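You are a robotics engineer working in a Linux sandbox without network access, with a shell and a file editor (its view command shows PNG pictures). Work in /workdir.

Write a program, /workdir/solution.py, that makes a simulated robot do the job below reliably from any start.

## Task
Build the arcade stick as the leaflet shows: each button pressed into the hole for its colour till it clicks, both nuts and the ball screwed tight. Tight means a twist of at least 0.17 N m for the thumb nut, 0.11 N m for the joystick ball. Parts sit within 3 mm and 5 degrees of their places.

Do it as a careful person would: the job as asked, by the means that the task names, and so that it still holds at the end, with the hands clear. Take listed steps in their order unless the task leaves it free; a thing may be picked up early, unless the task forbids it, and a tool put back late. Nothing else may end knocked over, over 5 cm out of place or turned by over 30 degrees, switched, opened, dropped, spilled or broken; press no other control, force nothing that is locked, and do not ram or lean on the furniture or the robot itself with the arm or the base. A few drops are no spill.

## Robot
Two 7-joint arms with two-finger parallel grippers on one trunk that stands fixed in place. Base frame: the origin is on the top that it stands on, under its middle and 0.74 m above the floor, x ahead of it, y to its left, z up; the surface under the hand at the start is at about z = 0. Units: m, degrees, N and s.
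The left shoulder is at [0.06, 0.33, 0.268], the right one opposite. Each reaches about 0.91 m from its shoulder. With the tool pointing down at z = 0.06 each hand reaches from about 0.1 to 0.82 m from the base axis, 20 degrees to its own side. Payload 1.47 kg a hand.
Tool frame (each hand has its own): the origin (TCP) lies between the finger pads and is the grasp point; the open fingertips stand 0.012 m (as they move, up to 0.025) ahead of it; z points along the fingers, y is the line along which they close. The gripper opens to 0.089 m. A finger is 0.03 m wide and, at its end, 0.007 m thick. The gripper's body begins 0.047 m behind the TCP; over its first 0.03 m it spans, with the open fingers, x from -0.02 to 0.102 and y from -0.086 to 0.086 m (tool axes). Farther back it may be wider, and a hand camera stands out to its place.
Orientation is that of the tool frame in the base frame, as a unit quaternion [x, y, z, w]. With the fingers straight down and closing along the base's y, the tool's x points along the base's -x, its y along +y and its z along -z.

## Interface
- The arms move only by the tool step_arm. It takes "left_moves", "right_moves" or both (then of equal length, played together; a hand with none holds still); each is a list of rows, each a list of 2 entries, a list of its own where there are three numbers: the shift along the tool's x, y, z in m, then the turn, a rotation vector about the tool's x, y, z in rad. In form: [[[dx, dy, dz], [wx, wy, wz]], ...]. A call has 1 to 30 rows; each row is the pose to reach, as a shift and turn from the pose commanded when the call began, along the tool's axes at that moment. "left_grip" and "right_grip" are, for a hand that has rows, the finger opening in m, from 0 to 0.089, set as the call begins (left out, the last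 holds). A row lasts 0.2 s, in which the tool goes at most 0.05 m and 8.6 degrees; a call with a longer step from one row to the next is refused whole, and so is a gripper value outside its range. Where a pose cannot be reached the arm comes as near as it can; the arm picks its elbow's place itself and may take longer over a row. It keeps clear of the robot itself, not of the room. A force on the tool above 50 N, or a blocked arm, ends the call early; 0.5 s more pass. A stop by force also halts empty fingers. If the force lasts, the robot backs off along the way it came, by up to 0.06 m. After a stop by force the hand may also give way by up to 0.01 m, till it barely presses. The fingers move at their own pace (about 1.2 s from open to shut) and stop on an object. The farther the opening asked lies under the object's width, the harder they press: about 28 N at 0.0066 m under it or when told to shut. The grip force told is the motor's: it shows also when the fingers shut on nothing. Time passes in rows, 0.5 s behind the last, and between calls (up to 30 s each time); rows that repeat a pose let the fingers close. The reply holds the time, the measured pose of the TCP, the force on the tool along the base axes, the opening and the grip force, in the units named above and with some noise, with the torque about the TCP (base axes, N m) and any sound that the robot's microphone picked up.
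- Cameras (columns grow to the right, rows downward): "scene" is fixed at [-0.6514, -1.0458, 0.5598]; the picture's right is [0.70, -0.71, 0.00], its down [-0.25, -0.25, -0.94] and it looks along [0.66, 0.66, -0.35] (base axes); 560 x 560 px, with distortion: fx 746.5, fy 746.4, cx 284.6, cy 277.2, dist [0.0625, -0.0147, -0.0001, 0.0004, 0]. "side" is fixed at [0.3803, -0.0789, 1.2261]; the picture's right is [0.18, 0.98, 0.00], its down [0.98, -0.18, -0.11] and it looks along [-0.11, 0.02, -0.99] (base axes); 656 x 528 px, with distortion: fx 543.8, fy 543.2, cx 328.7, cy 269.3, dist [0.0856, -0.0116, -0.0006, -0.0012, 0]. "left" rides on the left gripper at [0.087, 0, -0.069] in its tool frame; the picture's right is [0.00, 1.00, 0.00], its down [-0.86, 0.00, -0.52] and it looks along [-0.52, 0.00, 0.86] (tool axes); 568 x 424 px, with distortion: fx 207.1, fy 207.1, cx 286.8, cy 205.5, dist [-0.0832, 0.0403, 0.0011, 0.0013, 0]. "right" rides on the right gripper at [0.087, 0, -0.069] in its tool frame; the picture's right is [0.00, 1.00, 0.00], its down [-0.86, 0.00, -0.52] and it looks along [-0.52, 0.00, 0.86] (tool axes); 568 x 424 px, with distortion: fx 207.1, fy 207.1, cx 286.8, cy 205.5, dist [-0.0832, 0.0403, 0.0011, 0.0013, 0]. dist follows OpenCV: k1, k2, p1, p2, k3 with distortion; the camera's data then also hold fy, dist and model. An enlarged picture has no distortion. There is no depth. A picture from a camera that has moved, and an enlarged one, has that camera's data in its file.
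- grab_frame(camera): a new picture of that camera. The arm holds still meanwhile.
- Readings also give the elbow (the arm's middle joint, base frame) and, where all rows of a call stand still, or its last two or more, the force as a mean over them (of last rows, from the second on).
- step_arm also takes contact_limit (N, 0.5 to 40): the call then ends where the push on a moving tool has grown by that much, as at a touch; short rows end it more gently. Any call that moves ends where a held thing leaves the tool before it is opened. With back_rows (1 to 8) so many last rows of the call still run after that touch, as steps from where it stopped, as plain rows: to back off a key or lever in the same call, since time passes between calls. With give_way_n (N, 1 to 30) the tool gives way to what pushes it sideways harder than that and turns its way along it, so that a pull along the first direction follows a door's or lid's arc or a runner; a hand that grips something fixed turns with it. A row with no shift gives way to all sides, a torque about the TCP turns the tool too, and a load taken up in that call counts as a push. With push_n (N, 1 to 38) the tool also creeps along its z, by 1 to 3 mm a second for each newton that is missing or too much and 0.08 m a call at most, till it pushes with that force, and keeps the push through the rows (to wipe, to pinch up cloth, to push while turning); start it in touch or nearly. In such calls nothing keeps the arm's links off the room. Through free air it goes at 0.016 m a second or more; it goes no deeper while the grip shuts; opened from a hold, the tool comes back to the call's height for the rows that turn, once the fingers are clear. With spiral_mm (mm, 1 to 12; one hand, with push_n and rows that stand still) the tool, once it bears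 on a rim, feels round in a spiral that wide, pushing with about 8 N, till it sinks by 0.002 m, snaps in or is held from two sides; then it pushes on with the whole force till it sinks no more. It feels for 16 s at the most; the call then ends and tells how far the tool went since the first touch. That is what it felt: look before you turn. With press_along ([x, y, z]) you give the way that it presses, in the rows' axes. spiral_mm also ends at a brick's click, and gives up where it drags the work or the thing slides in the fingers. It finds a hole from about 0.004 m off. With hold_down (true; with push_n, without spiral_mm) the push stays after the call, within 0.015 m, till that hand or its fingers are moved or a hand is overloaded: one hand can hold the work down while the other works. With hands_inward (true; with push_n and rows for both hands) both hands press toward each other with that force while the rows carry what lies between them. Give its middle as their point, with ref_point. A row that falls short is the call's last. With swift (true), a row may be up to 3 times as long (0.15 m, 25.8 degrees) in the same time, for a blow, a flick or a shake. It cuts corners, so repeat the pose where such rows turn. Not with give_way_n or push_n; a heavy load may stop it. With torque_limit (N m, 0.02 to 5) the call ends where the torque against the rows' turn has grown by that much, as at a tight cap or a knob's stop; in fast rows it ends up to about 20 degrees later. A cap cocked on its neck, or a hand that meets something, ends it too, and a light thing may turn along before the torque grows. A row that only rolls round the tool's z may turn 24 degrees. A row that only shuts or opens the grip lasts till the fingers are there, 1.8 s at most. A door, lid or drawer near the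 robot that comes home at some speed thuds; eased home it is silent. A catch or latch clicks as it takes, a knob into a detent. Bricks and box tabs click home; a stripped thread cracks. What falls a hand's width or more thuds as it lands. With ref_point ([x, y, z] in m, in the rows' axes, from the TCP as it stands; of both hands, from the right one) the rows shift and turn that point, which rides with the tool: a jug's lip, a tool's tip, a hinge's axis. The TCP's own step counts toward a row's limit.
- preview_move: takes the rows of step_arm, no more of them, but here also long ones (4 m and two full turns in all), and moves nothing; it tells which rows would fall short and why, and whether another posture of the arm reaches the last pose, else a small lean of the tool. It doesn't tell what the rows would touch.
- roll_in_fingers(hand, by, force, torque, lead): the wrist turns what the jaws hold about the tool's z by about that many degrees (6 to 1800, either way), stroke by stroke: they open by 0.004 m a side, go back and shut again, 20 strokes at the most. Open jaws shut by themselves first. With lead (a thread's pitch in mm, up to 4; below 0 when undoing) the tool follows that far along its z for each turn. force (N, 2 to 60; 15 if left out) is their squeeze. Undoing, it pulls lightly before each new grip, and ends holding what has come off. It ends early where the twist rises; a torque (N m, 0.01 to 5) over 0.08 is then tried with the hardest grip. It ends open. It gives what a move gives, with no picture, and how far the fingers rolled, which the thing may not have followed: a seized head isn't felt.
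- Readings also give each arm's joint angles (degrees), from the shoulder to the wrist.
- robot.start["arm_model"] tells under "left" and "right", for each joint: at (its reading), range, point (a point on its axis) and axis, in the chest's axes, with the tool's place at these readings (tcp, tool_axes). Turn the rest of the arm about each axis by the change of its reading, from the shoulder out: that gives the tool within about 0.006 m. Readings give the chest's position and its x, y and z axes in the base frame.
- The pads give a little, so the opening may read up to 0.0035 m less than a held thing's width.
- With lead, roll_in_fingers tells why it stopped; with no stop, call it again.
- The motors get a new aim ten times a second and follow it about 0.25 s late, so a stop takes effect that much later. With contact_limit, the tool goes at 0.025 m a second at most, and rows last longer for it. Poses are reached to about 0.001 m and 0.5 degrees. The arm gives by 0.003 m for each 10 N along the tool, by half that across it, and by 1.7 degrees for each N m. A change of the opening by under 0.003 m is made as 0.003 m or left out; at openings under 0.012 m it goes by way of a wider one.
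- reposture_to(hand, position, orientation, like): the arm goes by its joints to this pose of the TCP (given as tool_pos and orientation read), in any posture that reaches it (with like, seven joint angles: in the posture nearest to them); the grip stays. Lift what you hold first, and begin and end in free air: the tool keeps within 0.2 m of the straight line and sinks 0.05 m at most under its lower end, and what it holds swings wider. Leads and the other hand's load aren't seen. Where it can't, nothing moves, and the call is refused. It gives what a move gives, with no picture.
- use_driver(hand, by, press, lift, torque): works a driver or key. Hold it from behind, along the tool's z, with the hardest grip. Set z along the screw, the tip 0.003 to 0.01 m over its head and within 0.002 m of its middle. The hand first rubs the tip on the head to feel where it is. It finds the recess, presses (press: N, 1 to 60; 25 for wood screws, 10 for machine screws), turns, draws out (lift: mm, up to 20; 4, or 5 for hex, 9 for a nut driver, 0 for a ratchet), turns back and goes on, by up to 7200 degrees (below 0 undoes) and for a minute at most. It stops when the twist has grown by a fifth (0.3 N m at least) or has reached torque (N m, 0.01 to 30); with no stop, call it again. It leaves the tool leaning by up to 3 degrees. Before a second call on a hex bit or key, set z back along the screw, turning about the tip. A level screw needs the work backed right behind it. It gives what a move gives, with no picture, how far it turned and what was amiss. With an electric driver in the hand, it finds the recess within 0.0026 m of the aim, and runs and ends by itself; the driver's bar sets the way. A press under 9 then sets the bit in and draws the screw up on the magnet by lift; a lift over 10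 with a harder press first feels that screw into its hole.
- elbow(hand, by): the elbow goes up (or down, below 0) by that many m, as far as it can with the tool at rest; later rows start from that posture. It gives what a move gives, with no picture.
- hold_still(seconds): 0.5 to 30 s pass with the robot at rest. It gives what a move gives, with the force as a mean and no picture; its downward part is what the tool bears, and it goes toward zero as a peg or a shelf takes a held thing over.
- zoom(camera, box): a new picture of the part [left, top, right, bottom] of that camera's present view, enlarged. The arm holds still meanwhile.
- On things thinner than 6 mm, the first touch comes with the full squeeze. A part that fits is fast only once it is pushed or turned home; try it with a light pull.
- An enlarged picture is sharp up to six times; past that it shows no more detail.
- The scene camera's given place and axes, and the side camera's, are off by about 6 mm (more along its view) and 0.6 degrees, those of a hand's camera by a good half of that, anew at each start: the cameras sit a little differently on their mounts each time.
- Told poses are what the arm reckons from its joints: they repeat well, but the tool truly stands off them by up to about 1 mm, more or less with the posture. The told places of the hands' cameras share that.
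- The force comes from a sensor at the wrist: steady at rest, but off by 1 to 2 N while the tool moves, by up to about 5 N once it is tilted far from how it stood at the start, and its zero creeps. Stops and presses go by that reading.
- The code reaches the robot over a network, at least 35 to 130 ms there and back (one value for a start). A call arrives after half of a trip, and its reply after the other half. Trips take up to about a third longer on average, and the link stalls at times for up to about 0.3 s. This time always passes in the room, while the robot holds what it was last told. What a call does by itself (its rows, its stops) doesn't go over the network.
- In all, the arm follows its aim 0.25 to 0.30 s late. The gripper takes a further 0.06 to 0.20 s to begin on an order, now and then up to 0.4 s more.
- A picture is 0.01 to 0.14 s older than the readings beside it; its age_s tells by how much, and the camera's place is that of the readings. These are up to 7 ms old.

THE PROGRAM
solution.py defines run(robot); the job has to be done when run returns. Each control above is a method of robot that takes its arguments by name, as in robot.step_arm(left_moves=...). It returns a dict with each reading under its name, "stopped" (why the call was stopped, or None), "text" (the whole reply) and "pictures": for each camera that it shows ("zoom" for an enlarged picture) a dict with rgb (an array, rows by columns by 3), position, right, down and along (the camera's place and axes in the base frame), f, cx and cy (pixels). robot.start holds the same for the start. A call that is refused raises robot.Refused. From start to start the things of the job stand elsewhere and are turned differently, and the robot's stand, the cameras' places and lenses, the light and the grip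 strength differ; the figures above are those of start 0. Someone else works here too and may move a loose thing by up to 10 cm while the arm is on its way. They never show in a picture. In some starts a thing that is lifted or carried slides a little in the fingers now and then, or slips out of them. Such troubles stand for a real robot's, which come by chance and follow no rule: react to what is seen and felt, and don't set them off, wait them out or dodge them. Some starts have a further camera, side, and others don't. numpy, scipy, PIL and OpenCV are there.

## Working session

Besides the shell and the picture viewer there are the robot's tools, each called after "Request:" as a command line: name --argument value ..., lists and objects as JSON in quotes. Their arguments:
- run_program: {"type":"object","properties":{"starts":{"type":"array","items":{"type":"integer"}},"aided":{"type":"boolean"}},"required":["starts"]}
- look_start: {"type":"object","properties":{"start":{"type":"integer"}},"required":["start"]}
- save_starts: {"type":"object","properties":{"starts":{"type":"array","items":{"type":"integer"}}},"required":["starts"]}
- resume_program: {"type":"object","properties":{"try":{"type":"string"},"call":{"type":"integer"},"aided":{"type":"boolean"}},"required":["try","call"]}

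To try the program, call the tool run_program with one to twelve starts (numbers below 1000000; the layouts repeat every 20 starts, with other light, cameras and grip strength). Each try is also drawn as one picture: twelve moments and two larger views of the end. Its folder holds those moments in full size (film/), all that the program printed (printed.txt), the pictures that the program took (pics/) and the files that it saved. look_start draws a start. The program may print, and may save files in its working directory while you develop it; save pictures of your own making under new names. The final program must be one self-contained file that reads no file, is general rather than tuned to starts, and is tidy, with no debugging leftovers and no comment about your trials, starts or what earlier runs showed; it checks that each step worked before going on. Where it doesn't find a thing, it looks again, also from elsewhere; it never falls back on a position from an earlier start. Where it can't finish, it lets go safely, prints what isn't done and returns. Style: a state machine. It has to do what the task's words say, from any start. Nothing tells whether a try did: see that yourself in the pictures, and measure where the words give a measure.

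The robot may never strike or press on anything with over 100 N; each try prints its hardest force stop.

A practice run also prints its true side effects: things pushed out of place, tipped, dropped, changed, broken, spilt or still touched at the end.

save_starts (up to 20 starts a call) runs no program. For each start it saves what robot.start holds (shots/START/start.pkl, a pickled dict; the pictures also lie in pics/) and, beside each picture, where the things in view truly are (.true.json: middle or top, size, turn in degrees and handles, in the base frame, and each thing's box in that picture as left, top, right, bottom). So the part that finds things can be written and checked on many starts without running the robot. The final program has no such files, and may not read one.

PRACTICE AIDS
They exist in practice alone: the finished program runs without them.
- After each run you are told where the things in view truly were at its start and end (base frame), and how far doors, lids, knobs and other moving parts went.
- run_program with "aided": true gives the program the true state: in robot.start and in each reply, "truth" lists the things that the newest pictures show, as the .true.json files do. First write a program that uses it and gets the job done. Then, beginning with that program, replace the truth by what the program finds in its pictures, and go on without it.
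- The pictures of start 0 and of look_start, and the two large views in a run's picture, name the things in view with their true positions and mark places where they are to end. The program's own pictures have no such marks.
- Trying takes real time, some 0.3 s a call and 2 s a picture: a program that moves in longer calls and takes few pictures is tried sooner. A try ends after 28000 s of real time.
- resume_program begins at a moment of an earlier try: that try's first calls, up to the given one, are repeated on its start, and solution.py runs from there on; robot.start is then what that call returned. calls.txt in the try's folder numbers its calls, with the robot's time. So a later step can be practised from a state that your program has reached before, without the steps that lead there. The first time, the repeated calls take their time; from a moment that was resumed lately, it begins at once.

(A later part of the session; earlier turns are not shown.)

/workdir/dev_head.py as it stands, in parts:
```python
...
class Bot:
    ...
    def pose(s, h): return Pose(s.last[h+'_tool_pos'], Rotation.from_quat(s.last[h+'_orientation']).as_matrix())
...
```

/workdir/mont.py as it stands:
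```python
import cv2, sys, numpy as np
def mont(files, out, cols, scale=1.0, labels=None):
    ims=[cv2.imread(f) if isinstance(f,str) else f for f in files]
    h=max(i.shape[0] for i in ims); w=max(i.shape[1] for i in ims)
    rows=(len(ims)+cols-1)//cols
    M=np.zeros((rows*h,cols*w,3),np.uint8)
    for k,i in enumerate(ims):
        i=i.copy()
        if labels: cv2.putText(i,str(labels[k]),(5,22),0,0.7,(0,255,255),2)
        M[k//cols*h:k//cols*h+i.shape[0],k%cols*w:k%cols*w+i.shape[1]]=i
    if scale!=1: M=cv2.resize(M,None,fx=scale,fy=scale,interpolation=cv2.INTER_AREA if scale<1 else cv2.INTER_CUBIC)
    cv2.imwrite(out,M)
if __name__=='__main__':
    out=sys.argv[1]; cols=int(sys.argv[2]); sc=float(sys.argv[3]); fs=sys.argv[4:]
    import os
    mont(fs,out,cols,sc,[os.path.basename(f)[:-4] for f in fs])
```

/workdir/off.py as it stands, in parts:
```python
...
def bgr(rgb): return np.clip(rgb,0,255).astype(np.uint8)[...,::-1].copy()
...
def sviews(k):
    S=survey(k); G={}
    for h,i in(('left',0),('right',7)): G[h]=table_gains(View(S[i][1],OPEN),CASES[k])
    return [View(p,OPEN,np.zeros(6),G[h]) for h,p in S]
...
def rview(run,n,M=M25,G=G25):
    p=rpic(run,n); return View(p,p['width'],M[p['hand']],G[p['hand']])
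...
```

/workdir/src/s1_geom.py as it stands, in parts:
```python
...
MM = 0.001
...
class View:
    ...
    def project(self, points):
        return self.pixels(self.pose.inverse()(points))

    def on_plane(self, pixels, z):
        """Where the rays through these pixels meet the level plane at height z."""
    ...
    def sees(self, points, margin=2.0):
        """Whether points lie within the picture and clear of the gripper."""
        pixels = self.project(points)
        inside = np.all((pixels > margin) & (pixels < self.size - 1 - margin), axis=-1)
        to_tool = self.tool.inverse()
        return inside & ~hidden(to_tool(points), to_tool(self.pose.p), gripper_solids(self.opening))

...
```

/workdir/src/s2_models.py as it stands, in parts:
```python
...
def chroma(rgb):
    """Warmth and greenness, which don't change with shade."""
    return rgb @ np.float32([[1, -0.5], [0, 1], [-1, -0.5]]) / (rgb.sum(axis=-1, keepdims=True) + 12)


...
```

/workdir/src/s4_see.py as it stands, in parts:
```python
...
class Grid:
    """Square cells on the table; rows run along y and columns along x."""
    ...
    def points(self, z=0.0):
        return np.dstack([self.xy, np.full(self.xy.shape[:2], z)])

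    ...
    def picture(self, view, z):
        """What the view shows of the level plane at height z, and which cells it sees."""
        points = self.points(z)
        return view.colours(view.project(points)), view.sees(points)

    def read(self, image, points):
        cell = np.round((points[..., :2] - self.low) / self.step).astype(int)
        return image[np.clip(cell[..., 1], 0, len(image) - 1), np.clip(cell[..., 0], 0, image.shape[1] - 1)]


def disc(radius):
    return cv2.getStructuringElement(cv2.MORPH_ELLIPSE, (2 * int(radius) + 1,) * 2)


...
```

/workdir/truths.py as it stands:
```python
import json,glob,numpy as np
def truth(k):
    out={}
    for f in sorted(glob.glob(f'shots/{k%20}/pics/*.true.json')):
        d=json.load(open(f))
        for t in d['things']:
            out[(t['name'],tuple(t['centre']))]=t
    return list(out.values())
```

```bash
cd /workdir && cut -c1-330 runs/021_start25/log.txt | grep -v '^ \|grab_frame\|zoom\|repo \|>> panel\|>> button' | sed 's/ q [-0-9,]* / /' | awk '!/step .  p/ || /heard/ || (split($0,a," F ") && split(a[2],b,"[, ]") && b[3]>2)'
```

```text
#446 682s step r {'right_grip': 0.044} p 243.2,-14.6,111.5 F 0.5,0.4,-1.2 T -0.07,0.08,-0.01 w 44.1/0 
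>> ball [244.76 -16.    80.86] yaw 140.23 tilt 0.57 0.875
#449 749s roll r {'by': 1800, 'torque': 0.17, 'lead': 1} p 244.7,-15.7,111.6 F 0.1,0.1,-0.6 T -0.04,0.00,0.00 w 50.5/0 fingers rolled: 960.0 strokes: 6
>> ball [244.44 -15.5   77.95] yaw 80.67 tilt 0.23 0.7708333333333334
#451 785s roll r {'by': 1800, 'torque': 0.17, 'lead': 1} p 245.2,-15.7,111.7 F 0.5,-0.1,-0.9 T -0.01,0.07,0.00 w 49.9/0 fingers rolled: 273.0 strokes: 4 stopped: the twist at the wrist rose to the torque asked for
>> ball [245.32 -16.72  77.97] yaw -145.45 tilt 0.34 0.9791666666666666
#453 786s step r {'right_grip': 0.05} p 245.2,-15.7,111.7 F 0.4,0.0,-1.0 T -0.01,0.05,0.00 w 49.9/0 
#455 789s step r {'right_grip': 0.045} p 245.0,-15.9,151.5 F 0.2,-0.2,-1.1 T 0.01,0.02,0.00 w 45.2/0 
#463 798s step r {'contact_limit': 8} p 375.9,-196.8,50.4 F 0.3,-0.1,-0.9 T 0.00,0.05,0.00 w 45.2/0 
#464 800s step r {'right_grip': 0.0} p 375.9,-196.8,50.3 F 0.2,0.0,-0.7 T -0.02,0.03,-0.01 w 24.4/28 
>> held [-0.09  0.33 -1.58] [ 0.09  1.69 -0.  ] 0.81 44
>> held [-0.45  0.38 -1.22] [ 0.1   1.58 -0.  ] 0.72 39
>> held [-0.34  0.45 -0.94] [0. 0. 0.] 0.79 41
#476 810s step r {'contact_limit': 6} p 265.8,-199.6,80.2 F 0.2,0.3,0.2 T -0.08,0.05,-0.02 w 24.4/28 stopped in row 2 (right hand): TOUCH
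>> foot [ -0.59  -0.34 -20.86]
#478 812s step r  p 265.9,-199.6,80.2 F -1.0,-0.7,2.5 T -0.04,0.02,-0.02 w 24.4/28 
#479 812s step r  p 265.9,-199.6,80.2 F -2.0,-1.3,4.8 T -0.14,0.08,0.02 w 24.4/28 
#480 814s step r  p 266.0,-199.6,80.2 F -3.4,-2.0,8.3 T -0.04,0.13,0.05 w 24.4/28 
#481 814s step r  p 266.1,-199.7,80.2 F -4.9,-2.8,11.8 T -0.37,0.11,0.02 w 24.4/28 
#482 816s step r  p 266.1,-199.7,80.2 F -10.9,-7.1,25.7 T -0.14,0.21,-0.02 w 24.4/28 
#483 816s step r  p 266.2,-199.4,79.2 F -12.6,-11.8,39.1 T -0.35,0.36,-0.01 w 24.4/28 
>> foot [ -0.89  -0.24 -21.86]
#485 818s step r {'contact_limit': 3} p 266.3,-199.4,79.2 F -8.7,-8.7,27.6 T -0.20,0.29,0.12 w 24.4/28 
>> foot [ -0.99  -0.24 -21.86]
#486 820s step r {'right_grip': 0.03} p 266.2,-199.4,79.1 F 0.3,-0.2,-0.8 T 0.01,0.05,0.00 w 29.9/0 
#489 823s step r {'right_grip': 0.045} p 264.5,-199.9,108.8 F 0.4,0.2,-0.9 T -0.06,0.05,0.00 w 45.2/0 
#497 833s step r {'contact_limit': 8} p 469.9,-298.0,50.1 F 0.4,-0.1,-0.9 T 0.00,0.05,0.00 w 45.2/0 
#498 835s step r {'right_grip': 0.0} p 470.0,-297.4,50.0 F 0.1,0.0,-1.2 T -0.03,0.02,0.00 w 24.4/28 
>> held [ 0.04  0.66 -1.2 ] [-0.19  2.54  0.  ] 0.77 41
>> held [ 0.14  0.5  -1.19] [-0.04  1.6   0.  ] 0.81 44
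>> held [ 0.35  0.52 -0.87] [0. 0. 0.] 0.7 37
#510 845s step r {'contact_limit': 6} p 232.2,-161.4,79.8 F 0.7,0.3,-0.4 T -0.06,0.10,-0.01 w 24.4/28 stopped in row 2 (right hand): TOUCH
>> foot [ -0.1   -0.34 -21.38]
#512 847s step r {'contact_limit': 38} p 232.6,-161.1,79.2 F -0.4,-0.7,0.8 T -0.02,0.08,0.01 w 24.4/28 stopped in row 1 (right hand): TOUCH
>> foot [ -0.19  -0.54 -21.98]
#514 848s step r {'contact_limit': 3} p 232.4,-161.4,83.4 F 0.5,0.3,-0.9 T -0.07,0.07,0.00 w 24.4/28 
>> foot [ -0.09  -0.24 -17.78]
#515 849s step r {'right_grip': 0.03} p 232.4,-161.4,83.4 F 0.4,0.3,-1.0 T -0.06,0.05,-0.01 w 29.9/0 
#518 852s step r {'right_grip': 0.045} p 232.4,-161.2,123.4 F 0.2,0.0,-0.9 T -0.03,0.01,-0.01 w 45.2/0 
#526 861s step r {'contact_limit': 8} p 233.0,-591.1,49.8 F 0.6,-0.2,-1.1 T 0.01,0.07,0.00 w 45.2/0 
#527 863s step r {'right_grip': 0.0} p 233.0,-591.1,49.8 F 0.7,0.0,-1.2 T -0.02,0.09,0.00 w 24.4/28 
>> held [ 0.4   0.32 -1.41] [-0.05  2.01  0.  ] 0.78 42
>> held [-0.1   0.31 -2.24] [ 0.02  1.5  -0.  ] 0.77 41
>> held [-0.06  0.25 -1.67] [0. 0. 0.] 0.63 32
#539 875s step r {'contact_limit': 6} p 232.4,-124.0,82.6 F 0.3,0.1,0.6 T -0.10,0.11,0.00 w 24.1/27 stopped in row 2 (right hand): TOUCH
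>> foot [ -0.25  -0.14 -19.33]
#541 878s step r {'push_n': 38} p 232.8,-124.0,79.3 F -11.8,-13.6,38.8 T -0.44,0.38,-0.06 w 24.4/28 heard: snap
>> foot [ -0.44   0.16 -22.62]
#543 879s step r {'contact_limit': 3} p 232.8,-124.1,79.3 F -8.1,-9.8,27.8 T -0.34,0.38,-0.05 w 24.4/28 
>> foot [ -0.44   0.16 -22.63]
#544 881s step r {'right_grip': 0.03} p 232.8,-124.2,79.2 F 0.7,0.1,-0.8 T -0.03,0.10,-0.01 w 29.9/0 
#547 884s step r {'right_grip': 0.0} p 232.1,-124.5,110.1 F 0.9,0.5,-0.9 T -0.10,0.14,0.00 w 0.0/22 
#551 889s step r {'contact_limit': 3} p 271.5,-161.4,85.2 F 0.6,0.5,0.1 T -0.09,0.12,-0.01 w 0.0/22 stopped in row 1 (right hand): TOUCH
>> top [0.39 0.17 0.64]
#552 892s step r {'push_n': 38} p 271.7,-161.2,84.7 F -14.0,-11.3,38.3 T -0.41,0.40,-0.02 w 0.0/22 
>> top [0.59 0.37 0.14]
#554 894s step r {'right_grip': 0.0} p 271.1,-161.7,101.4 F 0.7,0.1,-0.6 T -0.01,0.10,0.00 w 0.0/21 
#558 900s step r {'contact_limit': 3} p 270.6,-123.3,85.2 F 0.6,0.4,-0.2 T -0.05,0.09,-0.01 w 0.0/22 stopped in row 1 (right hand): TOUCH
>> top [-0.44  0.27  0.64]
#559 902s step r {'push_n': 38} p 270.8,-123.0,84.7 F -12.8,-12.2,37.4 T -0.42,0.33,-0.02 w 0.0/22 
>> top [-0.24  0.57  0.14]
#561 905s step r {'right_grip': 0.0} p 271.9,-124.2,100.4 F 0.5,0.5,-0.4 T -0.09,0.07,-0.01 w 0.0/22 
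#565 910s step r {'contact_limit': 3} p 303.1,-65.3,85.5 F 0.9,0.6,-0.8 T -0.08,0.12,-0.01 w 0.0/22 stopped in row 1 (right hand): TOUCH
>> top [0.16 0.21 0.94]
#566 913s step r {'push_n': 38} p 303.2,-65.0,85.0 F -12.0,-13.0,37.1 T -0.42,0.34,-0.05 w 0.0/22 
>> top [0.26 0.51 0.44]
#568 915s step r {'right_grip': 0.0} p 302.9,-66.8,99.2 F 0.3,0.1,-1.1 T -0.04,0.04,-0.01 w 0.0/22 
#572 921s step r {'contact_limit': 3} p 265.1,-200.1,85.4 F 0.4,0.4,0.3 T -0.08,0.06,-0.01 w 0.0/22 stopped in row 1 (right hand): TOUCH
>> top [-0.07 -0.52  0.84]
#573 924s step r {'push_n': 38} p 265.4,-199.8,84.9 F -15.1,-10.1,36.9 T -0.23,0.40,0.01 w 0.0/21 
>> top [ 0.23 -0.22  0.34]
```

```bash
cd /workdir && cat > t1.py <<'E'
exec(open('off.py').read())
v=rview('011_start25',75); a=cv2.resize(bgr(v.rgb)[280:400,440:568],None,fx=5,fy=5,interpolation=cv2.INTER_CUBIC)
v=rview('011_start25',67); b=cv2.resize(bgr(v.rgb)[304:424,440:568],None,fx=5,fy=5,interpolation=cv2.INTER_CUBIC)
mont([a[::-1,::-1].copy(),b[::-1,::-1].copy()],'my/a.png',2)
E
python3 t1.py
```

```text
(no output)
```

View /workdir/my/a.png

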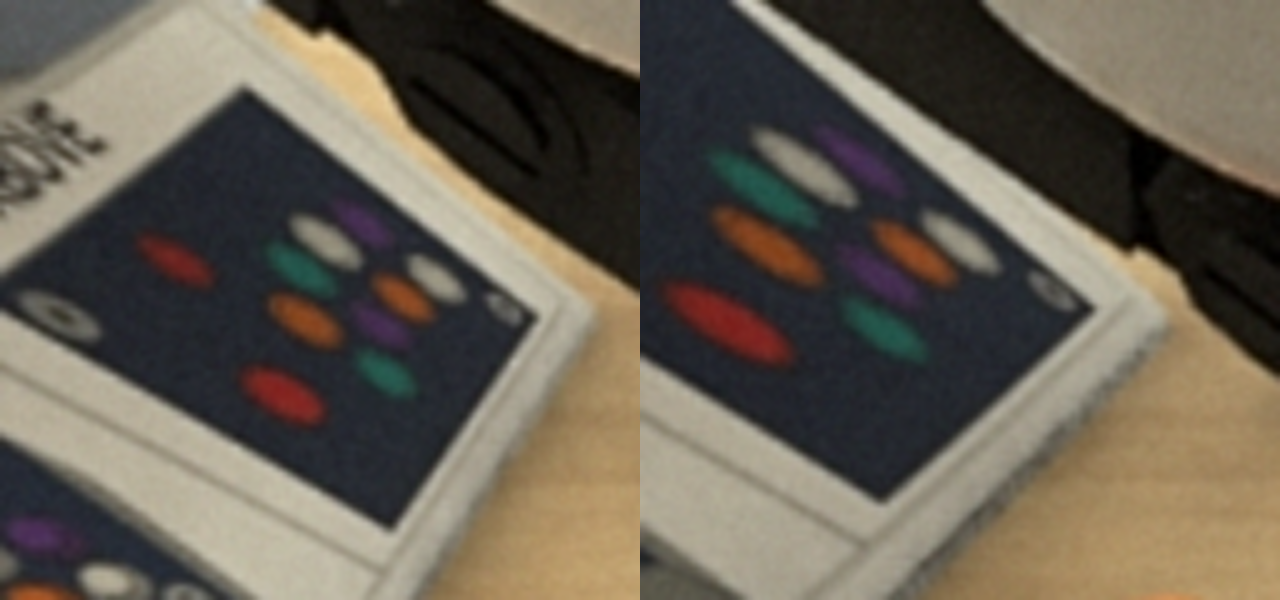

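```bash
cd /workdir
cat > t2.py <<'E'
exec(open('off.py').read())
import time,sys
LEVELS=np.array([0,10,20,30,40,50,65,80,100,125,150,200])*MM
def bare(view):
    rgb=cv2.GaussianBlur(view.rgb,(0,0),.8); c=chroma(rgb)
    wood=(c[...,0]>.115)&(c[...,0]<.30)&(np.abs(c[...,1]-.008)<.03)&(rgb.mean(-1)>25)
    h,w=wood.shape; px=np.stack(np.meshgrid(np.arange(0,w,4),np.arange(0,h,4)),-1)+1.5
    ok=cv2.resize(np.uint8(view.sees(view.on_plane(px,0))),(w,h),interpolation=cv2.INTER_NEAREST)
    return cv2.morphologyEx(np.uint8(wood)&cv2.erode(ok,disc(4)),cv2.MORPH_OPEN,disc(2))
def heights(views,grid):
    H=np.full(grid.xy.shape[:2],.35)
    for v in views:
        m=bare(v)
        for z in LEVELS:
            px=np.float32(v.project(grid.points(z)))
            free=cv2.remap(m,px[...,0],px[...,1],cv2.INTER_NEAREST)>0
            H[free]=np.minimum(H[free],z)
    return H
ims=[]
for k in (21,24,25,29,31,38):
    V=sviews(k); g=Grid((-.25,-.9),(.85,.75),5*MM); t=time.time(); H=heights(V,g); print(k,time.time()-t)
    im=cv2.applyColorMap(np.uint8(np.clip(H/.2,0,1)**.7*255),cv2.COLORMAP_JET)
    rgb=[];
    for v in V:
        c,s=g.picture(v,0); d=np.linalg.norm(g.points()-v.pose.p,axis=-1)+~s*9; rgb.append((d,c))
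    best=np.argmin([d for d,c in rgb],0); M=np.take_along_axis(np.array([c for d,c in rgb]),best[None,...,None],0)[0]
    for x in (bgr(M),im): ims.append(cv2.resize(x.transpose(1,0,2)[::-1,::-1].copy(),None,fx=1.3,fy=1.3))
mont(ims,'my/a.png',4)
E
python3 t2.py
```

```text
21 0.523923397064209
24 0.42554569244384766
25 0.4175410270690918
29 0.3765554428100586
31 0.37656664848327637
38 0.4228687286376953
```

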